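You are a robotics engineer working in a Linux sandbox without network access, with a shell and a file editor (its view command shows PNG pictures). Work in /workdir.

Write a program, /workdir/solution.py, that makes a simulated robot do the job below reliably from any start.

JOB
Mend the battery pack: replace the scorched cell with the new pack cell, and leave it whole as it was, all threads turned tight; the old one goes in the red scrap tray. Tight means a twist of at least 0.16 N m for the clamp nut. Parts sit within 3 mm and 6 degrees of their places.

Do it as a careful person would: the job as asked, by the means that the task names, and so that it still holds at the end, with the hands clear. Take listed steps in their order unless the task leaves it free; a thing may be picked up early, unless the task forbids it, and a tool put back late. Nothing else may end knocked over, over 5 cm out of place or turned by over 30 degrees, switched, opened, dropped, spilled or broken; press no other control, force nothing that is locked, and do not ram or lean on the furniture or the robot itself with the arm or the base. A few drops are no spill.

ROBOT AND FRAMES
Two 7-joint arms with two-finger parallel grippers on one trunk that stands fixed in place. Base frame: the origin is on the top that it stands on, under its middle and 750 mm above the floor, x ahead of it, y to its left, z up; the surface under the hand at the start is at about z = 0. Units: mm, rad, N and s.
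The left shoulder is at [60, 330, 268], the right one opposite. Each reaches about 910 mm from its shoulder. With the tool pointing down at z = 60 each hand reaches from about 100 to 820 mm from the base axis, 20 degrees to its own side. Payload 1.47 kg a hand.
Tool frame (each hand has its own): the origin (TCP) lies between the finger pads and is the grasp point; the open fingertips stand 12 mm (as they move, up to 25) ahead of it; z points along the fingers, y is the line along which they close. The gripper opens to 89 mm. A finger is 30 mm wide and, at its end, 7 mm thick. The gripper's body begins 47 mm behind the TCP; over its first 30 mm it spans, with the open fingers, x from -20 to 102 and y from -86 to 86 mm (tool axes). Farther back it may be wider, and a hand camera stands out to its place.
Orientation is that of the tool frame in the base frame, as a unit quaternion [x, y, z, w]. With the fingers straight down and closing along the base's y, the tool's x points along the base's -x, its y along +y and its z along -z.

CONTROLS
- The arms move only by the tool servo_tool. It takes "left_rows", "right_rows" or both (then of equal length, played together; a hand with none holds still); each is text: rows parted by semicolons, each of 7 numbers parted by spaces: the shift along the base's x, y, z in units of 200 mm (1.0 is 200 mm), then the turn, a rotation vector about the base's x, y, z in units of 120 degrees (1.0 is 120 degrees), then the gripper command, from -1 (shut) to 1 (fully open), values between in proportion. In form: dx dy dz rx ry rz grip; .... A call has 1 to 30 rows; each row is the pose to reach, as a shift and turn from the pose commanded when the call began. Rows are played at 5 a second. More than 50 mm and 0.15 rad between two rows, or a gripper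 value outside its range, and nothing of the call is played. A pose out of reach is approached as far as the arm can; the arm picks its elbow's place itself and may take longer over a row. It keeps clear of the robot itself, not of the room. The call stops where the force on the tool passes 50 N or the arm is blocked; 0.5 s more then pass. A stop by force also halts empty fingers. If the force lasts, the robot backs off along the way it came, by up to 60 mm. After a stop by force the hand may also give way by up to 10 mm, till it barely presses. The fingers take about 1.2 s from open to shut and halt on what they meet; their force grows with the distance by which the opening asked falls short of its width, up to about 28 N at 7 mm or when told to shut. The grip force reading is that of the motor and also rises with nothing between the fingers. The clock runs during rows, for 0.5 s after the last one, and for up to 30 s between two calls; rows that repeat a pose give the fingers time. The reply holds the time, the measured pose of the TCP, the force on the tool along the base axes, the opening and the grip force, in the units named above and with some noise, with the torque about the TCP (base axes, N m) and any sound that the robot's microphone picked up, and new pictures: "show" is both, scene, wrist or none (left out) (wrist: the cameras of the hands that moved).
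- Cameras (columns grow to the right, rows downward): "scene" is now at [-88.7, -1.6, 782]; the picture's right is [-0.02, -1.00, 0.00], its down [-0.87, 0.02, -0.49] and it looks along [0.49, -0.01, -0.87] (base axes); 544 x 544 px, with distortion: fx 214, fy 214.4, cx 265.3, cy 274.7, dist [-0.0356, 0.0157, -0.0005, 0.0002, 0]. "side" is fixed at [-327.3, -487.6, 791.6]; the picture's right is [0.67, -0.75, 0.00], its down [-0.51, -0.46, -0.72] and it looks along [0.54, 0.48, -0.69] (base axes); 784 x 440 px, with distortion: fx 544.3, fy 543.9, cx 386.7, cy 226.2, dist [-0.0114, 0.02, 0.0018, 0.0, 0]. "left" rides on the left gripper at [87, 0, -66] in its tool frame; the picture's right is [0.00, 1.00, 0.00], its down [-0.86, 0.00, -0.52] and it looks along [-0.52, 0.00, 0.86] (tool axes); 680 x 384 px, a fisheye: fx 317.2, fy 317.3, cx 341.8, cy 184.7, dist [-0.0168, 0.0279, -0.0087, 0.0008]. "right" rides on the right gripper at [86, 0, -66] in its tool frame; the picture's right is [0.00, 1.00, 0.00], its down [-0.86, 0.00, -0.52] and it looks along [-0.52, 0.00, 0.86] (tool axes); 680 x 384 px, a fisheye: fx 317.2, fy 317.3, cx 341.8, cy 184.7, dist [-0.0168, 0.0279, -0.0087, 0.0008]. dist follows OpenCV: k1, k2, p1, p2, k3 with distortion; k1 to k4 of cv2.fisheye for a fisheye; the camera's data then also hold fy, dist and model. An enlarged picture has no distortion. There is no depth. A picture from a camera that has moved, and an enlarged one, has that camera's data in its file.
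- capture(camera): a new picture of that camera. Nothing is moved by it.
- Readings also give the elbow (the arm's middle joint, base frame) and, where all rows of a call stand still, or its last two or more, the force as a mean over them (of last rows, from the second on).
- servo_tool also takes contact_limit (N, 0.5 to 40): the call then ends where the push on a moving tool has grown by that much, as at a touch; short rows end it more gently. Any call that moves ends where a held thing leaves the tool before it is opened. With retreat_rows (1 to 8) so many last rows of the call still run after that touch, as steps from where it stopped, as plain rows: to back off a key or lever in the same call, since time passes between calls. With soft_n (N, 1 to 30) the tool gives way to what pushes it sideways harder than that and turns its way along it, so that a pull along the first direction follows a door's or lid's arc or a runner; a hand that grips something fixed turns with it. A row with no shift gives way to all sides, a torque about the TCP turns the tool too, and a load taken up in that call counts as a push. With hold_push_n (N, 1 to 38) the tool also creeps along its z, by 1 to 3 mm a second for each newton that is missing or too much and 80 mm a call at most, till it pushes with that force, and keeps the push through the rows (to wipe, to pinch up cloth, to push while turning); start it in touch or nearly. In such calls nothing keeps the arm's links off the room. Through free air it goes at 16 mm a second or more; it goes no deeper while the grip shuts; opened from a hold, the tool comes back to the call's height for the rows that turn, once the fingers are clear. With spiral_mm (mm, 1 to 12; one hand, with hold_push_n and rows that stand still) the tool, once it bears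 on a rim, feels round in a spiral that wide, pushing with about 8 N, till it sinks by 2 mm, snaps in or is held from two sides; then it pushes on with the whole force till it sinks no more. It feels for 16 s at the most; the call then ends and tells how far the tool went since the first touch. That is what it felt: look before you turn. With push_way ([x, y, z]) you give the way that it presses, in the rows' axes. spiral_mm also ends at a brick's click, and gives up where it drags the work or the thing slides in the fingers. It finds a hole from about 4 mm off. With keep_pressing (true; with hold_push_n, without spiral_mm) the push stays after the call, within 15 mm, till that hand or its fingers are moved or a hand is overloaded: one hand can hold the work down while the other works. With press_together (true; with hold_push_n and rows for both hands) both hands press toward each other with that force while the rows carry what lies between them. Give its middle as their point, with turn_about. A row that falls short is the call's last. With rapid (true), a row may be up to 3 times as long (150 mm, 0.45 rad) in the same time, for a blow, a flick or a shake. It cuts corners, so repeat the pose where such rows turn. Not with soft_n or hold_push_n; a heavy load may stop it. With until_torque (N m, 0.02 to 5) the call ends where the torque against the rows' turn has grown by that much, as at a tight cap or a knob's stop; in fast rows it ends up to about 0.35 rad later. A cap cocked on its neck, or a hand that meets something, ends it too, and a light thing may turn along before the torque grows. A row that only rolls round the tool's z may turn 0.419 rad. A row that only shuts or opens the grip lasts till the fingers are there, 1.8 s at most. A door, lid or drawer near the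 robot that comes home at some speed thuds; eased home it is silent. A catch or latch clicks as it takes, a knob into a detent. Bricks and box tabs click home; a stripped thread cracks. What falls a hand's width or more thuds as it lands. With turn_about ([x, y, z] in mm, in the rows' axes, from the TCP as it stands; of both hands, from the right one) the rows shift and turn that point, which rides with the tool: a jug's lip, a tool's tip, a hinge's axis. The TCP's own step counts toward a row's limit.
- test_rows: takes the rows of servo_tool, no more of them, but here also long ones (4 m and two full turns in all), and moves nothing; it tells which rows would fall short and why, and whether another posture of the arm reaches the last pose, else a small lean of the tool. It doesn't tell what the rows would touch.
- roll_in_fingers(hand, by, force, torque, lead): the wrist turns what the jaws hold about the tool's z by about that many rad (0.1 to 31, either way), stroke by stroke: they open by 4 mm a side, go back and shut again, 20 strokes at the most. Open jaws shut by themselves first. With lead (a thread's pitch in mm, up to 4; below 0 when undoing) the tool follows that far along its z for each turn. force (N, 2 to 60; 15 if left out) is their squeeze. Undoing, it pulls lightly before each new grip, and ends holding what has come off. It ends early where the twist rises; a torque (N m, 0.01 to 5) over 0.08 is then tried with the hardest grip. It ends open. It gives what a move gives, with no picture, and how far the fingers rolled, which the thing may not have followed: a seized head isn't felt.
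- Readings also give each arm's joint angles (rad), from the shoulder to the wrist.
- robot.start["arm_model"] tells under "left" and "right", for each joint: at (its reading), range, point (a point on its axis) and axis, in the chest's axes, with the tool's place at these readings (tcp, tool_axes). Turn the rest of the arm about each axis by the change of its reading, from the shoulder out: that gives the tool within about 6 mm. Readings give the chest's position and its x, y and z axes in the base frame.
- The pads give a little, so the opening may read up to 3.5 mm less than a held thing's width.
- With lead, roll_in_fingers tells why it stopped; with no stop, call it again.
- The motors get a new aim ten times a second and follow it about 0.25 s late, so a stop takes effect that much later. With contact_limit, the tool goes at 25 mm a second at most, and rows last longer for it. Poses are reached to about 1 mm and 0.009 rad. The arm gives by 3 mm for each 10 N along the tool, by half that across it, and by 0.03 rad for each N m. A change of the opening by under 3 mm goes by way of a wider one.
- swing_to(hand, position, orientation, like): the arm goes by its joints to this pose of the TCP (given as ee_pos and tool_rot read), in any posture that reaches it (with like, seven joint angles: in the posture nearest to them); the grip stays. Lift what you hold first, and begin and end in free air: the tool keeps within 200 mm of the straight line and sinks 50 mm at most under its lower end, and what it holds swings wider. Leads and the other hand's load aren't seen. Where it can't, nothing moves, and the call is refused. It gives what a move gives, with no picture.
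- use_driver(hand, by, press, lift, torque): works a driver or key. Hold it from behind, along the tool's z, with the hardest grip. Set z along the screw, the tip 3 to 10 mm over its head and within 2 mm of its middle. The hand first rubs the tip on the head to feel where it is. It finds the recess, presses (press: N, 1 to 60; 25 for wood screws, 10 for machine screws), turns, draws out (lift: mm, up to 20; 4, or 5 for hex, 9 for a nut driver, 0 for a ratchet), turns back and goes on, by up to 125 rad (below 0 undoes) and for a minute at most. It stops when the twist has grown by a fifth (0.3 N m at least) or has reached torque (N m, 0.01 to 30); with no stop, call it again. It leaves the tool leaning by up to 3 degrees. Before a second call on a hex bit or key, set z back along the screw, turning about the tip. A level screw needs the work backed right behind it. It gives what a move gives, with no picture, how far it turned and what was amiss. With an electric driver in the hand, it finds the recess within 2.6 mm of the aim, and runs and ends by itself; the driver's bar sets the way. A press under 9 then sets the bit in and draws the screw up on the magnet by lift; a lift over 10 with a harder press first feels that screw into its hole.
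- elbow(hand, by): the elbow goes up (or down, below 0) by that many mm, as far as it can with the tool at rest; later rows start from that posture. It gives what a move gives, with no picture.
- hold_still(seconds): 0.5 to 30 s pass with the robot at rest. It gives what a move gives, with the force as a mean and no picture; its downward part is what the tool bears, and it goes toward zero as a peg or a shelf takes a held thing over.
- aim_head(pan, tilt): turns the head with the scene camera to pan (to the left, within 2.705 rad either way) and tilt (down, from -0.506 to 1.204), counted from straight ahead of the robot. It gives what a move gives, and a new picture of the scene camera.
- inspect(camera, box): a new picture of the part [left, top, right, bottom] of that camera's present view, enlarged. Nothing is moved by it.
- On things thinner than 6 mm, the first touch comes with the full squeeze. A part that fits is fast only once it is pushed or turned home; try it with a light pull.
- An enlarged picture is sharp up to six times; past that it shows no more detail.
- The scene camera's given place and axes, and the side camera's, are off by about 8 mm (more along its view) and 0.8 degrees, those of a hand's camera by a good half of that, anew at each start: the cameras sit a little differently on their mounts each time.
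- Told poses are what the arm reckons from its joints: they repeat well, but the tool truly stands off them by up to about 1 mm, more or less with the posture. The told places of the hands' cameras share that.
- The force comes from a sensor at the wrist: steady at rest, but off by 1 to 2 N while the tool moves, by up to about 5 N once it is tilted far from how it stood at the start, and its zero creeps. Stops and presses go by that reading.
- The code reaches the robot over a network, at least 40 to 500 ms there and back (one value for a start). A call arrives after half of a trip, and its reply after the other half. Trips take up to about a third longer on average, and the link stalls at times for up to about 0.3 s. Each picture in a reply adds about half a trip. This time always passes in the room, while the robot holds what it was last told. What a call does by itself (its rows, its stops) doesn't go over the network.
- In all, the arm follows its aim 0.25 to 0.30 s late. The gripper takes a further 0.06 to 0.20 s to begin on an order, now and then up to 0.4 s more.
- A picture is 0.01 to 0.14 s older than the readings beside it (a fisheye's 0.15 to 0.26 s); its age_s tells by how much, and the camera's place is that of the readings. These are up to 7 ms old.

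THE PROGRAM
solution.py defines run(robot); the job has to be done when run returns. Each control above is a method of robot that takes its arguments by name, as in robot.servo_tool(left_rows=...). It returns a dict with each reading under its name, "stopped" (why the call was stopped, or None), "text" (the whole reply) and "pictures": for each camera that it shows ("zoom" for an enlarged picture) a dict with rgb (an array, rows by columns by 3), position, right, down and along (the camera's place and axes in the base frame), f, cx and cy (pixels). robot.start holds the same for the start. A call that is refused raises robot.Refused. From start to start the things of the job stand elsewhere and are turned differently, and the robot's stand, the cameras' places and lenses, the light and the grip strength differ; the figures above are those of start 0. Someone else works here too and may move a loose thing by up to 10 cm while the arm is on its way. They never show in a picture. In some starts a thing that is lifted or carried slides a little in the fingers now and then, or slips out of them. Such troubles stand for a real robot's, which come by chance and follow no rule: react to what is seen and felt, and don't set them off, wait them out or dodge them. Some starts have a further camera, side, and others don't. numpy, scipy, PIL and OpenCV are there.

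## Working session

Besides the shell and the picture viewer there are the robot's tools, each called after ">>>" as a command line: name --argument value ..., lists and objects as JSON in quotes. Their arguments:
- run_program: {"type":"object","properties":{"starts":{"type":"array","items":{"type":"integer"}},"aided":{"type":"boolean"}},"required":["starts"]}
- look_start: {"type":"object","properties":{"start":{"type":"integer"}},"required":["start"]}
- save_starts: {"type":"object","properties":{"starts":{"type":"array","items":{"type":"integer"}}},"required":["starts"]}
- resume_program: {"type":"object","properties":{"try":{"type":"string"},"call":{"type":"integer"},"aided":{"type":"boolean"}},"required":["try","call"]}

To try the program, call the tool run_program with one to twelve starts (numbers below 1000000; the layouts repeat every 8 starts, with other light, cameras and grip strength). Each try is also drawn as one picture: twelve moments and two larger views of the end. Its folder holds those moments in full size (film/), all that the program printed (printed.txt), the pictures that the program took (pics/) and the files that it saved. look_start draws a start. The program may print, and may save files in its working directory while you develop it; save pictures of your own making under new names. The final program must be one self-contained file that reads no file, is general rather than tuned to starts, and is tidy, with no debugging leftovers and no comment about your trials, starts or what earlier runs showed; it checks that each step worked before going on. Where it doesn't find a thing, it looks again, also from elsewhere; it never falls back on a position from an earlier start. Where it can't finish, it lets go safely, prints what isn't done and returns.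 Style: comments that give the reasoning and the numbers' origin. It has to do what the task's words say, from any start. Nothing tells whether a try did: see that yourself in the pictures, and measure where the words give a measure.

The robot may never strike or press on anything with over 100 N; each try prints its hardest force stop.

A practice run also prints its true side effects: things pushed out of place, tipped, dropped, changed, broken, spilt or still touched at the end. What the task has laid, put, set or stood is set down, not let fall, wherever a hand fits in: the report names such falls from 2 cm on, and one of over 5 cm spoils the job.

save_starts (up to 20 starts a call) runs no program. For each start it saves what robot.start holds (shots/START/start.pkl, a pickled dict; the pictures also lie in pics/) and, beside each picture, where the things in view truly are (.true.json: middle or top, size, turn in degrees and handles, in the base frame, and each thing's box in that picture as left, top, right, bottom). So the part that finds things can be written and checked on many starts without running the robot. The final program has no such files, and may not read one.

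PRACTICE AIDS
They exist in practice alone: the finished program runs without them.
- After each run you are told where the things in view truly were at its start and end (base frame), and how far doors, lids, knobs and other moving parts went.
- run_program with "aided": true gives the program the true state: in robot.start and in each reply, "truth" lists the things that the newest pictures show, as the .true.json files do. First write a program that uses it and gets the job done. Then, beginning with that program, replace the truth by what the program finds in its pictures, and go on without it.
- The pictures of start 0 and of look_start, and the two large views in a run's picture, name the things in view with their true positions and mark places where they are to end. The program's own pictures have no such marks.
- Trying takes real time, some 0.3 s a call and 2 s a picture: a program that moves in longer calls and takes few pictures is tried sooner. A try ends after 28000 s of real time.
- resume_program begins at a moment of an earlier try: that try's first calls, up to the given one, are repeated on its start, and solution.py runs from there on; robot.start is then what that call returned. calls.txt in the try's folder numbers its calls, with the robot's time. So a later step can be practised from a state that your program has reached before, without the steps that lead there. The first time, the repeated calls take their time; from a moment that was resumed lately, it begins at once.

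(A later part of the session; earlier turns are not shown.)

```bash
cd /workdir && wc -l src/*.py && cat build.sh && cat src/a_parts.py src/b_sight.py
```

```text
  220 src/a_parts.py
  269 src/b_sight.py
  232 src/c_arm.py
  117 src/d_room.py
  765 src/e_job.py
 1603 total
cd /workdir; cat src/*.py > ${1:-sol.py}
"""Mend the battery pack.

The pack is a stack on two threaded posts: four cells in a spacer, then a bus
bar, a pad, a board and a lid, clamped by two nuts. The program takes the nuts
and the plates off and parks them on free table, stands the scorched cell in the
red tray, puts the new one in its place and builds the stack up again.

Each thing is looked at just before it is touched and measured again in the
fingers before it is fitted, since things may be moved, slide or slip out.
Lengths are in mm and angles in rad, in the base frame unless said otherwise.
"""
import itertools
from collections import namedtuple

import cv2
import numpy as np
from scipy.optimize import least_squares
from scipy.spatial.transform import Rotation

UP = np.array([0.0, 0.0, 1.0])
DEG = np.pi / 180
COMPASS = np.arange(0, 360, 30) * DEG


class Stuck(Exception):
    """The job cannot go on."""


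class Misfit(Exception):
    """A step has not worked, but may with a new look and a new grip."""


class Lost(Misfit):
    """A part has left the fingers before its time and has to be looked for."""

    def __init__(self, thing, how):
        super().__init__(f'the {thing.name} {how}')
        self.thing = thing


def wrap(angle, period=2 * np.pi):
    return (angle + period / 2) % period - period / 2


def at(place, z):
    return np.array([place[0], place[1], z], float)


def towards(heading):
    return np.array([np.cos(heading), np.sin(heading), 0.0])


def apart(a, b):
    return float(np.hypot(a[0] - b[0], a[1] - b[1]))


# ------------------------------------------------------------------ the parts

class Shape(namedtuple('Shape', 'length width corner')):
    """A rectangle with round corners; a disc where all of it is corner."""

    def distance(self, x, y):
        """Signed distance from the outline, negative inside."""
        a = np.abs(x) - self.length / 2 + self.corner
        b = np.abs(y) - self.width / 2 + self.corner
        outside = np.hypot(np.maximum(a, 0), np.maximum(b, 0))
        return outside + np.minimum(np.maximum(a, b), 0) - self.corner

    def outline(self):
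        """Points round the outline, and the outward direction at each."""
        half = np.array([self.length / 2 - self.corner, self.width / 2 - self.corner, 0])
        normals = [towards(a) for a in np.arange(7.5, 360, 15) * DEG]
        cores = [np.sign(n) * half for n in normals]
        for along, across, spacing in ((0, 1, 5), (1, 0, 2)):
            for s in np.linspace(-1, 1, int(2 * half[along] / spacing)):
                for side in (-1, 1):
                    normals.append(side * np.eye(3)[across])
                    cores.append((normals[-1] + s * np.eye(3)[along]) * half)
        return np.array(cores) + self.corner * np.array(normals), np.array(normals)


def disc(diameter):
    return Shape(diameter, diameter, diameter / 2)


# A thing's pose is (x, y, z, heading, pitch, roll): the middle of its top face
# and the turn of its long axis. It is described to the cameras in two ways.
# A Patch serves the rough search: at height z the colour fills the band `has`
# and is missing from the band `lacks` (distances from the shape's outline).
# A Rim serves the exact fit: the outline of a face of that colour at (x, z),
# with an upright wall of the same colour reaching `wall` below it. For a
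# `barrel`, it is the cut along the axis of a lying cylinder.
Patch = namedtuple('Patch', 'colour shape z has lacks', defaults=(0, (-99, 0), (1, 7)))
Rim = namedtuple('Rim', 'colour shape wall x z barrel', defaults=(0, 0, 0, False))
# A way in which a thing may rest, `tipped` over by so many degrees.
Form = namedtuple('Form', 'shape height patches rims tipped', defaults=(0,))


class Thing:
    def __init__(self, name, shape, height, patches=(), rims=(), seat=None, station=0.0):
        self.name = name
        self.forms = [Form(shape, height, patches, rims)]
        self.assume(self.forms[0])
        self.seat = seat                # height of its top when it is in the pack
        self.station = station          # its place along the pack
        self.in_pack = seat is not None
        self.fallen = False             # only then can it have any but its first form
        self.pose = None                # where it was last seen or put

    def assume(self, form):
        self.shape, self.height, self.patches, self.rims, self.tipped = form

    @property
    def round(self):
        return self.shape.length == self.shape.width

    def covers(self, place, margin=0):
        return self.shape.distance(*turn_of(self.pose).inv().apply(place[:3] - self.pose[:3])[:2]) < margin

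    def holds(self, thing):
        """Whether the other thing is within this one, and not resting on top of it."""
        return self.covers(thing.pose, -8) and thing.pose[2] - thing.height < self.pose[2] - 3


# Sizes and heights are measured on the parts themselves.
POST = 64.0                             # from the pack's middle to a post
POST_TOP = 118.0
CELL_TOP = 75.0
SPACER_TOP = 64.0
BASE_TOP = 10.0
CELL_STATIONS = (-39.0, -13.0, 13.0, 39.0)
PITCH = 1.0                             # of the posts' thread
TRAY_FLOOR = 4.0
CELL_CAP = disc(14.2)                   # the white end of a sound cell, 1.3 mm under its pole
NUT_RIM = Rim('dark', disc(25.6), 8.5, z=-0.5)


def on_edge(plate, colour):
    (length, width, corner), height = plate.shape, plate.height
    edge = Shape(length - corner, height, 1)
    return Form(edge, width, [Patch(colour, edge, -3, lacks=(9, 15))], [Rim(colour, edge, width)], 90)


def make_plate(name, colour, shape, height, seat):
    plate = Thing(name, shape, height, [Patch(colour, shape)], [Rim(colour, shape, 6)], seat)
    plate.forms.append(on_edge(plate, colour))
    return plate


def make_board():
    """It is black, with a green print on top."""
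    shape, green = Shape(146, 34, 7), Shape(100.5, 28.2, 0.5)
    board = Thing('protection board', shape, 8, [Patch('green', green)], [Rim('green', green, z=0.5)], 97)
    board.forms += [on_edge(board, 'dark'), Form(shape, 11, [Patch('dark', shape)], [Rim('dark', shape, 8)], 180)]
    return board


def make_plates():
    """From the lowest up."""
    return [make_plate('bus bar', 'orange', Shape(146, 18, 4), 6, 81),
            make_plate('pressure pad', 'red', Shape(146, 26, 6), 8, 89),
            make_board(),
            make_plate('lid', 'blue', Shape(150, 40, 6), 10, 107)]


def make_nut(name, station):
    # Seen aslant, the wall widens the black blot by up to 5 mm.
    patch = Patch('dark', disc(26), -5, (-99, 0), (5, 10))
    return Thing(name, disc(26), 15, [patch], [NUT_RIM], 122, station)


def lying_cell(colour):
    side = Shape(63.5, 18, 1)
    return Form(side, 18, [Patch(colour, side, -9, lacks=(4, 10))], [Rim(colour, side, z=-9, barrel=True)], 90)


def make_new_cell():
    patches = [Patch('orange', CELL_CAP, -1, (0, 2), (-99, -1)),
               Patch('orange', disc(18), -58, (-99, -2), (3, 9))]
    rims = [Rim('pale', CELL_CAP, z=-1.3), Rim('orange', disc(18), 63, z=-1.3)]
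    cell = Thing('new cell', disc(18), 65, patches, rims, CELL_TOP)
    cell.in_pack = False
    return cell


def make_scorched_cell():
    """Its black skin mirrors what is round it, but its pole is always tarnished."""
    pole = disc(8)
    patches = [Patch('orange', pole, 0, (-99, -0.5), (1, 4)), Patch('pale', pole, -1, (1, 4), (-99, -0.5))]
    rims = [Rim('orange', pole, 1), Rim('pale', disc(17.2), z=-1.3)]
    cell = Thing('scorched cell', disc(18), 65, patches, rims, CELL_TOP)
    cell.forms.append(lying_cell('dark'))
    return cell


def make_spacer():
    shape = Shape(146, 34, 6)
    patches = [Patch('light', shape, 0, (-6, 0)), Patch('orange', Shape(96, 18, 9), 6)]
    rims = [Rim('light', shape, 8)] + [Rim('pale', CELL_CAP, 0, x, 9.7) for x in CELL_STATIONS]
    return Thing('spacer', shape, 8, patches, rims, SPACER_TOP)


def make_frame():
    """The rest of the pack, which only has to be kept clear of."""
    return [Thing('base', Shape(170, 90, 8), 20, seat=20),
            Thing('cells', Shape(96, 18, 9), 65, seat=CELL_TOP),
            *(Thing('post', disc(6), 110, seat=POST_TOP, station=x) for x in (-POST, POST))]


def make_tray():
    shape = Shape(130, 76, 8)
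    return Thing('red tray', shape, 26, [Patch('red', shape, -8)], [Rim('red', shape, 20)])


def make_drawing():
    """The lid as the leaflet shows it from above; it tells where the leaflet stands."""
    shape = Shape(104, 28, 4)
    return Thing('leaflet', shape, 43, [Patch('blue', shape), Patch('dark', shape, 0, (3, 10), (-99, -3))])


# -------------------------------------------------------------------- seeing

# Hue (degrees), saturation and value of each colour, once the picture is scaled
# so that the table is white with value 1. Hue hardly changes with the light.
# The board's green is glossy and nearly washed out where it mirrors the arm.
COLOURS = {'red': ((-15, 13), (0.4, 1), (0.08, 9)),
           'orange': ((15, 55), (0.35, 1), (0.15, 9)),
           'green': ((105, 170), (0.08, 1), (0.05, 9)),
           'blue': ((205, 235), (0.45, 1), (0.15, 9)),
           'pale': ((-60, 300), (0, 0.3), (0.15, 9)),
           'table': ((-60, 300), (0, 0.2), (0.42, 9))}
SEEN = 0.35                             # share of an outline that must lie on edges; chance gives up to 0.25
SURE = 0.6                              # what merely resembles the thing stays under this share


class View:
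    """A picture and the camera that took it.

    `fix` is how the camera truly sits on its mount: a turn and a shift in its
    own axes. `white` is taken from the picture unless it is given.
    """

    def __init__(self, picture, fix=np.zeros(6), white=None):
        self.lens = picture
        rgb = picture['rgb'].astype(np.float32)
        self.white = self.white_of(rgb) if white is None else white
        self.rgb = cv2.GaussianBlur(rgb / self.white, (0, 0), 0.7)
        self.hsv = cv2.cvtColor(self.rgb, cv2.COLOR_RGB2HSV)
        self.hsv[..., 0] = (self.hsv[..., 0] + 60) % 360 - 60
        self.masks = {}
        self.correct(fix)

    @staticmethod
    def white_of(rgb):
        """The table, the leaflet and the arms are the palest things in any wide view."""
        pixels = rgb[::3, ::3].reshape(-1, 3)
        pixels = pixels[pixels.max(1) < 250]
        paleness = pixels.min(1)
        low, high = np.percentile(paleness, [75, 95])
        return np.maximum(np.median(pixels[(paleness >= low) & (paleness <= high)], 0), 1)

    def correct(self, fix):
        told = np.array([self.lens[k] for k in ('right', 'down', 'along')], float).T
        self.axes = told @ Rotation.from_rotvec(fix[:3]).as_matrix()
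        self.origin = np.array(self.lens['position']) + told @ fix[3:]

    def project(self, points):
        lens = self.lens
        q = (points - self.origin) @ self.axes
        xy = q[..., :2] / np.maximum(q[..., 2:], 1e-3)
        r = np.maximum(np.linalg.norm(xy, axis=-1, keepdims=True), 1e-9)
        if lens.get('model') == 'fisheye':
            t = np.arctan(r)
            xy = xy * t / r * np.polyval([*lens['dist'][::-1], 1], t * t)
        elif lens.get('dist') is not None:
            xy = xy * (1 + lens['dist'][0] * r ** 2 + lens['dist'][1] * r ** 4)
        return xy * [lens['f'], lens.get('fy', lens['f'])] + [lens['cx'], lens['cy']]

    def mask(self, colour):
        """How far each pixel has the colour. Sheen and shade leave dark and light a matter of degree."""
        if colour not in self.masks:
            if colour in COLOURS:
                low, high = np.array(COLOURS[colour]).T
                mask = ((self.hsv >= low) & (self.hsv <= high)).all(-1)
            else:
                dark = np.clip(-np.log(self.hsv[..., 2] / 1.3 + 1e-6) / 2, 0, 1.2)
                mask = dark if colour == 'dark' else 1 - dark
            self.masks[colour] = mask.astype(np.float32)
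        return self.masks[colour]

    def pixels_round(self, thing, pose, margin):
        points, normals = thing.shape.outline()
        ring = turn_of(pose).apply(points + margin * normals) + pose[:3]
        return np.clip(self.project(np.vstack([ring, ring - thing.height * UP])), -9999, 9999)

    def overlook(self, things):
        """Lets their colour count for so little that they are not taken for something else of that colour."""
        for thing in things:
            hull = cv2.convexHull(self.pixels_round(thing, thing.pose, 4).astype(np.int32))
            cv2.fillConvexPoly(self.mask(thing.rims[0].colour), hull, 0.25)
        return self

    @staticmethod
    def read(image, pixels, outside=0.0):
        pixels = np.clip(pixels, -9, 9999).astype(np.float32)
        return cv2.remap(image, pixels, None, cv2.INTER_LINEAR, borderValue=[outside] * 3)

    def from_above(self, colour, centre, z, span, step, outside=0.0):
        """Where the level z shows that colour: a map by (x, y) round `centre`, and its places."""
        ticks = np.arange(-round(span / step), round(span / step) + 1) * step
        places = np.stack(np.meshgrid(centre[0] + ticks, centre[1] + ticks, z, indexing='ij'), -1)[:, :, 0]
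        return self.read(self.mask(colour), self.project(places), outside), places

    def share(self, colour, centre, radius):
        """How much of a level square round that point shows the colour."""
        return float(self.from_above(colour, centre, centre[2], radius, radius / 6)[0].mean())

    def paleness(self, centre, radius):
        """The mean of the weakest colour channel over such a square: 1 for white."""
        places = self.from_above('pale', centre, centre[2], radius, radius / 6)[1]
        return float(self.read(self.rgb, self.project(places)).min(-1).mean())


def rough_poses(view, thing, centre, z, span, count=3):
    """The likeliest level poses of a thing with its top at z, within `span` of `centre`."""
    step = 1.0 if thing.shape.width < 20 and thing.round else 2.0
    size = int((thing.shape.length / 2 + 16) / step)
    x, y = np.mgrid[-size:size + 1, -size:size + 1] * step
    maps = [view.from_above(p.colour, centre, z + p.z, span + size * step, step) for p in thing.patches]
    headings = [0.0] if thing.round else np.arange(0, 180, 4) * DEG
    scores = []
    for heading in headings:
        c, s = np.cos(heading), np.sin(heading)
        score = 0
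        for patch, (colour_map, _) in zip(thing.patches, maps):
            d = patch.shape.distance(c * x + s * y, c * y - s * x)
            has, lacks = ((d > low) & (d <= high) for low, high in (patch.has, patch.lacks))
            score += cv2.filter2D(colour_map, -1, has / has.sum() - lacks / lacks.sum())
        scores.append(score[size:-size, size:-size] / len(maps))
    scores, places = np.array(scores), maps[0][1][size:-size, size:-size]
    poses = []
    while len(poses) < count and scores.max() > 0.3:
        k, i, j = np.unravel_index(scores.argmax(), scores.shape)
        poses.append(np.array([*places[i, j, :2], z, headings[k], 0, 0]))
        scores[:, np.linalg.norm(places - places[i, j], axis=-1) < thing.shape.length / 2 + 12] = 0
    return poses


def shows_feet(view, pose):
    """Whether the lid lies face down: the inner wall of its far foot then shows as a band across it."""
    turn = turn_of(pose)
    far = -np.sign(turn.inv().apply(view.origin - pose[:3])[0])
    shades = np.array([np.mean([view.share('dark', pose[:3] + turn.apply([far * x, y, 0]), 0.7)
                                for y in (-13, -10, -7, 7, 10, 13)]) for x in range(42, 61)])
    before, after = shades[4:-4] - shades[:-8], shades[4:-4] - shades[8:]
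    # The edge of a shadow differs from one side only. 0.05 is a tenth in brightness.
    return bool(np.any((before * after > 0) & (np.minimum(abs(before), abs(after)) > 0.05)))


def turn_of(pose):
    return Rotation.from_euler('ZYX', pose[3:6])


class Outline:
    """The rims of a thing as points that can be matched with a picture's edges."""

    def __init__(self, rims):
        parts = [(rim, *rim.shape.outline()) for rim in rims]
        self.points = np.vstack([points + [rim.x, 0, rim.z] for rim, points, _ in parts])
        self.normals = np.vstack([normals for _, _, normals in parts])
        self.walls = np.concatenate([[rim.wall] * len(points) for rim, points, _ in parts])
        self.colours = np.concatenate([[rim.colour] * len(points) for rim, points, _ in parts])
        self.barrel = rims[0].barrel

    def match(self, view, pose, reach):
        """Looks across the outline, `reach` mm either way, for the edge of the face.

        Returns the matched points (in the thing's frame), their edges in the
        picture, and the edges' normals in mm per pixel.
        """
        turn = turn_of(pose)
        # Where a wall faces the camera, the colour ends at its foot.
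        eye = turn.inv().apply(view.origin - pose[:3])
        facing = np.sum((eye - self.points) * self.normals, 1) > 0
        local = self.points - np.outer(self.walls * facing, UP)
        if self.barrel:
            # A cylinder is as wide from every side. Its ends arch towards the camera, or away if they face it.
            x, y, z = local.T
            arched = np.c_[x, y, np.sqrt(np.abs(z ** 2 - y ** 2)) * np.where(x * eye[0] > x * x, -1, 1)]
            local = Rotation.from_euler('x', np.arctan2(-eye[1], eye[2])).apply(arched) + np.outer(z, UP)
        world = turn.apply(local) + pose[:3]
        pixels = view.project(world)
        tangent = view.project(world + 0.1 * turn.apply(np.cross(UP, self.normals))) - pixels
        normal = tangent[:, ::-1] * [-1, 1] / (np.linalg.norm(tangent, axis=1, keepdims=True) + 1e-12)
        normal *= np.sign(np.sum(normal * (view.project(world + turn.apply(self.normals)) - pixels), 1))[:, None]
        scale = view.lens['f'] / np.linalg.norm(world - view.origin, axis=1)

        offsets = np.outer(np.maximum(reach * scale, 3.5), np.linspace(-1, 1, 33))
        lines = pixels[:, None] + offsets[..., None] * normal[:, None]
        # The root evens out the contrast of lit and shaded edges.
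        profile = np.sqrt(view.read(view.rgb, lines))
        slope = np.linalg.norm(profile[:, 4:] - profile[:, :-4], axis=-1)
        aside = (np.maximum(scale, 2.5)[:, None] * normal)[:, None]
        ends = np.zeros(offsets.shape, bool)
        for colour in set(self.colours):
            own = self.colours == colour
            within, beyond = (view.read(view.mask(colour), (lines + side * aside)[own]) for side in (-1, 1))
            ends[own] = (within > 0.3) & (beyond < within - 0.08)
        # Stacked parts give edges close together: the face's own is the first clear one from within.
        middle = slope[:, 1:-1]
        peaks = (middle >= slope[:, :-2]) & (middle > slope[:, 2:]) & ends[:, 3:-3]
        peaks &= middle > np.maximum(0.45 * np.where(peaks, middle, 0).max(1, keepdims=True), 0.015)
        rows, k = np.arange(len(local)), peaks.argmax(1)
        before, top, after = (slope[rows, k + i] for i in range(3))
        between = (before - after) / np.minimum(2 * (before - 2 * top + after), -1e-9)
        edges = pixels + normal * (offsets[rows, k + 3] + between * offsets[:, 17])[:, None]
        seen = ((lines >= 0) & (lines <= np.array(view.rgb.shape[1::-1]) - 1)).all((1, 2))
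        good = seen & peaks.any(1)
        return local[good], edges[good], (normal / scale[:, None])[good]


def adjust(sightings, guess, spread, reaches=(6, 4, 2.5, 1.5, 1.5)):
    """Changes the numbers in `guess` until the outlines lie on the pictures' edges.

    `sightings(numbers)` lists (view, outline, pose); `spread` is how far each
    number may be off, 0 if it is known. Returns the numbers and the share of the
    outlines that then has an edge within 0.5 mm (or within 0.7 pixels).
    """
    numbers, spread = np.array(guess, float), np.array(spread, float)
    free = np.flatnonzero(spread)
    for reach in reaches:
        matches = [outline.match(view, pose, reach) for view, outline, pose in sightings(numbers)]

        def misfit(values):
            return np.concatenate([
                np.sum((view.project(turn_of(pose).apply(local) + pose[:3]) - edges) * normals, 1)
                for (view, _, pose), (local, edges, normals) in zip(sightings(values), matches)])

        error = misfit(numbers)
        slopes = np.array([misfit(numbers + 1e-3 * spread * np.eye(len(spread))[i]) - error for i in free]).T * 1e3
        strayed, change = (numbers - guess)[free] / spread[free], np.zeros(len(free))
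        # Least squares in which stray edges count less and less. Neighbouring
        # points err together, so each counts as if it were good to 0.7 mm only.
        for tolerance in reach / np.array([2, 4, 8]):
            weight = 2 / (1 + ((error + slopes @ change) / tolerance) ** 2)
            change = -np.linalg.solve((slopes.T * weight) @ slopes + np.eye(len(free)),
                                      (slopes.T * weight) @ error + strayed)
        numbers[free] += change * spread[free]
    pixel = np.concatenate([np.linalg.norm(normals, axis=1) for _, _, normals in matches])
    close = np.abs(misfit(numbers)) < np.maximum(0.5, 0.7 * pixel)
    return numbers, close.sum() / sum(len(outline.points) for _, outline, _ in sightings(numbers))


def fit_pose(view, rims, guess, spread, **options):
    outline = Outline(rims)
    return adjust(lambda pose: [(view, outline, pose)], guess, spread, **options)


def best_fit(view, rims, guesses, spread, **options):
    """The pose that fits best from any of the guesses, and how well it fits."""
    return max((fit_pose(view, rims, guess, spread, **options) for guess in guesses), key=lambda fit: fit[1])


def mounting(views, poses, outline, z):
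    """The camera's fix by which its views of one thing at height z agree.

    `poses` are what each view shows by itself. Returns the thing's true pose,
    the fix, and how well the two fit the views.
    """
    def pixels(view, pose):
        return view.project(turn_of(pose).apply(outline.points) + pose[:3]).ravel()

    def sightings(numbers):
        for view in views:
            view.correct(numbers[6:])
        return [(view, outline, numbers[:6]) for view in views]

    def misfit(change):
        expected = [pixels(view, pose) for view, _, pose in sightings(guess + change * spread)]
        return np.r_[0.2 * (np.concatenate(expected) - seen), change]

    seen = np.concatenate([pixels(view, pose) for view, pose in zip(views, poses)])
    guess = np.r_[at(poses[-1], z), poses[-1][3], np.zeros(8)]
    spread = np.array([10, 10, 0, 0.1, 0, 0] + [0.008] * 3 + [4] * 3)
    guess = guess + least_squares(misfit, np.zeros(12)).x * spread
    numbers, quality = adjust(sightings, guess, spread, reaches=(2, 1.5, 1.5))
    return numbers[:6], numbers[6:], quality
```

```bash
cd /workdir && cat src/c_arm.py src/d_room.py
```

```text
# -------------------------------------------------------------------- moving

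FINGERTIP = 25.0                        # nearly shut fingers end this far ahead of the TCP
FINGER_HALF = 15.0                      # half a finger's width
ROLL_RANGE = 168 * DEG                  # of the wrist, either way from the arm's bearing


class Stance(namedtuple('Stance', 'x y z heading lean opening')):
    """A pose of the hand, and the gap between its fingers.

    `heading` is where the camera stands out to. A `lean` below 0 tilts the wrist
    that way too, about the line along which the fingers close.
    """

    @property
    def point(self):
        return np.array(self[:3])

    def raised(self, by):
        return self._replace(z=self.z + by)


def attitude(stances):
    heading, lean = np.asarray(stances).T[3:5]
    return Rotation.from_euler('ZXY', np.transpose([heading, np.full_like(lean, np.pi), lean]))


# How a thing sits in the fingers: its place in the tool frame, its heading less
# the hand's, and the lean of the hand at which it is level.
Hold = namedtuple('Hold', 'offset twist lean')


class Arm:
    def __init__(self, robot, side):
        self.robot, self.side = robot, side
        self.shoulder = np.array([60.0, 330.0 if side == 'left' else -330.0, 268.0])
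        # Straight ahead of the shoulder and higher than all that stands on the table.
        self.rest = Stance(330.0, self.shoulder[1], 400.0, 0.0, 0.0, 60.0)
        # The pack's heading is to the left. Over it, each hand points away from its shoulder.
        self.plain_twist = np.pi if side == 'left' else 0.0
        self.fix = np.zeros(6)          # see View
        self.load = self.hold = None
        self.read(robot.start, 0.0)
        self.aim, self.aim_turn = self.stance, self.turn
        self.idle_force = self.idle_twist = 0.0

    def read(self, reply, heading):
        def reading(name):
            return reply.get(f'{self.side}_{name}')

        self.turn = Rotation.from_quat(reading('tool_rot'))
        x, y, z = self.turn.as_matrix().T
        heading += wrap(np.arctan2(y[0], -y[1]) - heading)
        self.stance = Stance(*reading('ee_pos'), heading, np.arctan2(x[2], -z[2]), reading('gripper_width'))
        self.force = (reading('mean force') or reading('force'))[2]
        self.twist = reading('torque')[2]
        # Left to itself, the elbow creeps round the shoulder until a joint is at its end.
        self.wound_up = abs(reading('joint angles')[0]) > 2 or abs(reading('joint angles')[2]) > 1.5

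    def bearing(self, place):
        return np.arctan2(place[1] - self.shoulder[1], place[0] - self.shoulder[0])

    def easiest(self, heading, place, period=2 * np.pi):
        """Of the headings that do the same, the one with the least roll of the wrist."""
        return self.bearing(place) + wrap(heading - self.bearing(place), period)

    def lift_to_reach(self, stances, margin):
        """How much higher each stance has to be for the arm to take it.

        By the arm's model the wrist lies 247 mm behind the TCP and 76 mm off the
        tool's axis. The elbow lets it come 155 to 580 mm from the shoulder.
        """
        axis = attitude(stances).apply(UP)
        flange = stances[:, :3] - 247 * axis - self.shoulder
        outward = flange * [1, 1, 0]
        outward -= axis * np.sum(outward * axis, 1, keepdims=True)
        wrist = flange - 76 * outward / np.linalg.norm(outward, axis=1, keepdims=True)
        spare = (155 + margin) ** 2 - wrist[:, 0] ** 2 - wrist[:, 1] ** 2
        lift = np.where(spare > 0, np.sqrt(np.abs(spare)) - wrist[:, 2], -np.inf)
        overwound = np.abs(stances[:, 3] - self.bearing(stances.T)) > ROLL_RANGE
        return np.where(overwound | (np.linalg.norm(wrist, axis=1) > 580), 9999, lift)

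    def body(self, stances):
        """Points on the underside of the hand, and of its load unless it is open, for each stance."""
        load = None if stances[:, 5].all() else self.load
        gap = (load.shape.width if load else stances[:, 5].max()) / 2
        # From the fingertips back: x from and to, y from and to (both ways), z.
        boxes = [(-15, 15, gap, gap + 9, FINGERTIP), (-15, 15, gap, gap + 13, 8), (-15, 15, gap, gap + 24, -21),
                 (-25, 25, 0, 52 + 0.8 * gap, -42), (73, 109, 0, 22, -67),
                 *((-55, 55, 0, 55, z) for z in (-85, -190, -290))]
        points = np.array([(x, side * y, z) for x0, x1, y0, y1, z in boxes for x in np.linspace(x0, x1, 3)
                           for y in np.linspace(y0, y1, 3) for side in (-1, 1)])
        if load:
            foot = load.shape.outline()[0][::3] - load.height * UP
            level = attitude(Stance(0, 0, 0, -self.hold.twist, self.hold.lean, 0))
            points = np.vstack([points, self.hold.offset + level.inv().apply(foot)])
        return stances[:, None, :3] + points @ attitude(stances).inv().as_matrix()

    def unwind(self):
        """Brings the arm to rest in a posture with the elbow up and the wrist mid-range."""
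        self.move(self.aim._replace(z=max(self.aim.z, self.rest.z)), strict=False)
        self.read(self.robot.swing_to(hand=self.side, position=list(self.rest[:3]),
                                      orientation=attitude(self.rest).as_quat().tolist(),
                                      like=[0, -0.8, 0, 2.3, 0, 1.5, 0]), 0.0)
        self.aim, self.aim_turn = self.stance._replace(opening=self.aim.opening), self.turn

    def move(self, *ways, step=35, pause=0, strict=True, **options):
        """Goes straight from stance to stance. Tells whether a limit in `options` ended it."""
        rows, last = [], np.array(self.aim)
        for way in map(np.array, ways):
            shift, turn = np.linalg.norm((way - last)[:3]), np.hypot(*(way - last)[3:5])
            # A row may turn by 0.15 rad, or by 0.419 if it only rolls the hand.
            rolls = bool(rows) and shift < 1 and way[4] == last[4] == 0
            count = int(max(shift / step, turn / (0.4 if rolls else 0.13))) + 1
            rows += [Stance(*row[:5], 0 if self.load else way[5]) for row in np.linspace(last, way, count + 1)[1:]]
            last = way
        rows += rows[-1:] * pause
        for first in range(0, len(rows), 30):
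            stopped, miss = self.play(rows[first:first + 30], options)
            if stopped and options:
                return True
            if stopped or (miss > 8 and strict):
                raise Misfit(f'the {self.side} arm did not get where it was sent')
        return False

    def as_rows(self, stances):
        """The stances as the robot takes them: shifts and turns from its present aim."""
        def numbers(row):
            turn = (attitude(row) * self.aim_turn.inv()).as_rotvec()
            if abs(turn[2] - (row.heading - self.aim.heading)) > np.pi:
                turn *= 1 - 2 * np.pi / np.linalg.norm(turn)
            return [*(row.point - self.aim.point) / 200, *turn / (120 * DEG), np.clip(row.opening / 44.5 - 1, -1, 1)]

        return {f'{self.side}_rows': ';'.join(' '.join(f'{n:.5f}' for n in numbers(row)) for row in stances)}

    def reaches(self, stances):
        """Asks the robot, which also knows how near the hand may come to its own column."""
        return 'fall short' not in self.robot.test_rows(**self.as_rows(stances))['text']

    def play(self, rows, options):
        reply = self.robot.servo_tool(**self.as_rows(rows), **options)
        end = rows[-1]
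        self.read(reply, (rows[0].heading + end.heading) / 2 if reply['stopped'] else end.heading)
        # A turn counts by what it does to the end of a plate.
        miss = max(np.linalg.norm(self.stance.point - end.point), 75 * (self.turn * attitude(end).inv()).magnitude())
        self.aim, self.aim_turn = end, attitude(end)
        if reply['stopped'] or miss > 2.5:
            self.forget_aim()
        if self.load and self.stance.opening < max(self.load.shape.width - 6, 3):
            self.load.pose, lost, self.load = self.load_pose(), self.load, None
            raise Lost(lost, 'slipped out of the fingers')
        return reply['stopped'], miss

    def forget_aim(self):
        """Rows count from the robot's aim; after a stop that is where the hand stands."""
        self.aim, self.aim_turn = self.stance._replace(opening=self.aim.opening), self.turn

    def settle(self, stance):
        """Takes a stance in free air as exactly as the arm can, and notes the sensor's zero."""
        self.move(stance, pause=2)
        if np.linalg.norm(self.stance.point - stance.point) > 0.6:
            self.forget_aim()
            self.move(stance, pause=2)
        self.idle_force, self.idle_twist = self.force, self.twist

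    def feel(self, stance, force=3, step=3):
        """Goes slowly towards a stance; tells whether the hand met something."""
        return self.move(stance, step=step, contact_limit=force)

    def press(self, force, **options):
        """Lets the hand sink until it bears down with that force."""
        self.move(self.aim, pause=8, strict=False, hold_push_n=force, push_way=[0, 0, -1], **options)
        self.forget_aim()

    def lift_out(self, height, pull):
        """Lifts what is gripped, unless that takes more than `pull`: the pack tips at 4 N and lifts at 6 to 9."""
        start = self.aim
        for rise in (2, 5, height):
            self.move(start.raised(rise), step=8, pause=3, strict=False)
            if self.idle_force - self.force > pull:
                self.move(start, step=4, strict=False)
                return False
        return True

    def set_opening(self, opening):
        self.move(self.aim._replace(opening=opening))

    def grasp(self, thing):
        self.set_opening(0)
        # The pads give by up to 3.5 mm, and the lid is 4 mm thinner in its middle.
        if not -5 < self.stance.opening - thing.shape.width < 3:
            raise Misfit(f'the fingers did not close on the {thing.name}')
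        self.take_over(thing)

    def take_over(self, thing):
        self.load, thing.in_pack = thing, False
        if thing.round:
            thing.pose[3] = self.aim.heading
        self.note_hold(thing.pose)

    def release(self):
        thing, self.load.pose, self.load = self.load, self.load_pose(), None
        self.set_opening(thing.shape.width + 8)

    def note_hold(self, pose):
        twist = 0.0 if self.load.round else wrap(pose[3] - self.stance.heading)
        lean = self.aim.lean + pose[4] * np.cos(pose[3] - self.stance.heading)
        self.hold = Hold(self.turn.inv().apply(pose[:3] - self.stance.point), twist, lean)

    def load_pose(self):
        offset, twist, lean = self.hold
        return np.array([*self.stance.point + self.turn.apply(offset),
                         self.stance.heading + twist, (lean - self.aim.lean) * np.cos(twist), 0])

    def stance_for(self, pose):
        """The stance that brings the load, level, to this pose."""
        stance = Stance(0, 0, 0, self.easiest(pose[3] - self.hold.twist, pose), self.hold.lean, 0)
        return Stance(*pose[:3] - attitude(stance).apply(self.hold.offset), *stance[3:])

    def look(self):
        return View(self.robot.capture(camera=self.side)['pictures'][self.side], self.fix)

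    def zoom(self, view, thing, pose):
        """An enlarged view of the thing, which is sharper than the wide one."""
        pixels = view.pixels_round(thing, pose, 12 + thing.shape.length / 20)
        frame = np.array(view.rgb.shape[1::-1])
        size = np.clip(np.ptp(pixels, axis=0).max(), 120, frame.min())
        corner = np.clip((pixels.min(0) + pixels.max(0) - size) / 2, 0, frame - size)
        reply = self.robot.inspect(camera=self.side, box=[int(v) for v in (*corner, *corner + size)])
        return View(reply['pictures']['zoom'], self.fix, view.white)


# ------------------------------------------------------------- keeping clear

CLUTTER = 120.0                         # height allowed for things that the program does not know


class Room:
    """What stands on the table, as a height over each place."""

    def __init__(self, arms, things):
        self.things = things
        # What is fixed, as (shape, pose): the camera mast's foot, bracket and pole,
        # the arms' columns, the walls 650 ahead of the robot and 740 to its right,
        # and the table's far left corner, which belongs to other work.
        self.blocks = [(disc(104), (0, 0, 70, 0)), (Shape(130, 54, 5), (8, 0, 110, 0)), (disc(40), (-25, 0, 800, 0)),
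                       *((disc(126), (*arm.shoulder[:2], 340, 0)) for arm in arms),
                       *((Shape(2000, 2000, 0), (x, y, 2000, 0)) for x, y in ((1650, 0), (0, -1740))),
                       (Shape(200, 600, 0), (560, 530, 265, 0))]
        self.drawing = None             # place of the drawing on the leaflet
        self.surveys = {}               # a wide view of the table from each arm

    def height(self, points, margin, ignore=None):
        x, y = points[..., 0], points[..., 1]
        # The leaflet faces the robot. It is 420 wide and 193 deep, and its face
        # rises by 2 in 1 to 265. Its foot's middle is 26 nearer than the drawing
        # and 100 to the left of it.
        depth, aside = x - (self.drawing[0] - 26) + margin, y - (self.drawing[1] + 100)
        height = np.clip(2 * depth, 0, 265) * ((np.abs(aside) < 210 + margin) & (depth < 193 + 2 * margin))
        known = [(t.shape, t.pose) for t in self.things if t.pose is not None and t is not ignore]
        for shape, pose in self.blocks + known:
            (c, s, _), u, v = towards(pose[3]), x - pose[0], y - pose[1]
            height = np.maximum(height, pose[2] * (shape.distance(c * u + s * v, c * v - s * u) < margin))
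        return height

    def bare(self, points):
        """Whether the table under these points was empty in the survey of their side."""
        def seen(view):
            pixels = view.project(points * [1, 1, 0]).reshape(-1, points.shape[-2], 2)
            return view.read(view.mask('table'), pixels).reshape(points.shape[:-1]) > 0.5

        return np.where(points[..., 1] > 0, seen(self.surveys['left']), seen(self.surveys['right']))

    def lift(self, arm, stances, margin, ignore=None):
        """How much higher each stance has to be, to be in reach and clear of all that is known."""
        stances = np.array(stances, float).reshape(-1, 6)
        body = arm.body(stances)
        overlap = self.height(body, margin, ignore or arm.load) - body[..., 2]
        return np.maximum(overlap.max(1), arm.lift_to_reach(stances, margin))

    def risk(self, stances):
        """How deep the gripper's body and the camera dip into where unknown things may be."""
        stances = np.array(stances, float)
        housing = np.array([(x, y, -67) for x in (75, 100, 125) for y in range(-36, 37, 18)]
                           + [(x, y, -47) for x in (-20, 20) for y in range(-60, 61, 20)])
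        points = stances[:, None, :3] + housing @ attitude(stances).inv().as_matrix()
        unknown = ~self.bare(points) & (self.height(points, 10) == 0)
        return (np.maximum(CLUTTER + 10 - points[..., 2], 0) * unknown).mean(1)

    def route(self, arm, goal):
        """The stances of a low way to the goal, straight or with one bend; none if there is no way."""
        start, end = np.array(arm.aim), np.array(goal)
        middle, far = (start + end) / 2, apart(start, end) > 40
        detours = [middle + [dx, dy, 0, 0, 0, 0] for dx in range(-120, 121, 30) for dy in range(-120, 121, 60)]
        for margin, bends in ((12, detours) if far else (3, [middle]), (3, detours)):
            options = []
            for bend in bends:
                way = np.vstack([np.linspace(start, bend, 10), np.linspace(bend, end, 10)])
                way[:, 2] = 0
                z = max(self.lift(arm, way, margin).max() + 8, min(start[2], end[2]))
                if bends is detours:
                    z = max(z, CLUTTER + 8 - arm.body(way)[..., 2].min())
                options.append((z + 0.1 * (apart(start, bend) + apart(bend, end)), z, bend))
            _, z, bend = min(options, key=lambda option: option[0])
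            if z < 450:
                return [Stance(*s[:2], max(s[2], z), *s[3:]) for s in (start, bend, end)] + [goal]
        return []

    def leads_to(self, arm, stance):
        """Whether the hand gets there from above, and a little nearer to its column and lower as well."""
        way = self.route(arm, stance.raised(35))
        worst = Stance(*stance.point - 5 * (towards(arm.bearing(stance)) + UP), *stance[3:])
        return bool(way) and arm.reaches(way + [worst])

    def admits(self, arm, stance, margin, risk):
        return self.risk([stance])[0] <= risk and self.lift(arm, stance, margin) <= 0

    def free_places(self, arm, thing, risk=0, anywhere=False):
        """Poses on empty table, the nearest and roomiest first, where the upright hand can take the thing."""
        # First choice is the table ahead of the arm, with the things square to it.
        side = np.sign(arm.shoulder[1])
        grid = np.mgrid[80:540:20, -560:561:20, :1] if anywhere else np.mgrid[180:540:12, 102:561:12, :1]
        places = grid.reshape(3, -1).T * [1, side, 1]
        places = places[self.bare(places) & (self.height(places, 20, arm.load) == 0)]
        places = sorted(places, key=lambda place: apart(place, arm.shoulder))
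        headings = COMPASS if anywhere else side * np.array([-90, 0, 90]) * DEG
        for margin in (24, 15):
            u, v = np.meshgrid(np.linspace(-1, 1, 15) * (thing.shape.length / 2 + 12),
                               np.linspace(-1, 1, 7) * (thing.shape.width / 2 + margin))
            for place, heading in itertools.product(places, headings):
                ground = place + np.outer(u, towards(heading)) + np.outer(v, towards(heading + np.pi / 2))
                grip = Stance(*place[:2], FINGERTIP + 8, arm.easiest(heading, place), 0, thing.shape.width + 16)
                if (self.bare(ground).all() and not self.height(ground, 5, arm.load).any()
                        and self.admits(arm, grip, margin - 12, risk)):
                    yield np.array([*place[:2], thing.height, heading + arm.plain_twist, 0, 0])

    def parking_place(self, arm, later=(), risk=0):
        """A pose for the load. The nearest places are left to the `later` parts, so none is carried over another."""
        count = len(self.blocks)
        for thing in later:
            self.blocks += [(thing.shape, pose) for pose in itertools.islice(self.free_places(arm, thing), 1)]
        turns = np.outer(COMPASS if arm.load.round else 0, np.eye(6)[3])
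        poses = (pose + turn for anywhere in (False, True) for pose in self.free_places(arm, arm.load, risk, anywhere)
                 for turn in turns if self.admits(arm, arm.stance_for(pose + turn).raised(8), 6, risk))
        pose = next((pose for pose in poses if self.leads_to(arm, arm.stance_for(pose))), None)
        del self.blocks[count:]
        return pose
```

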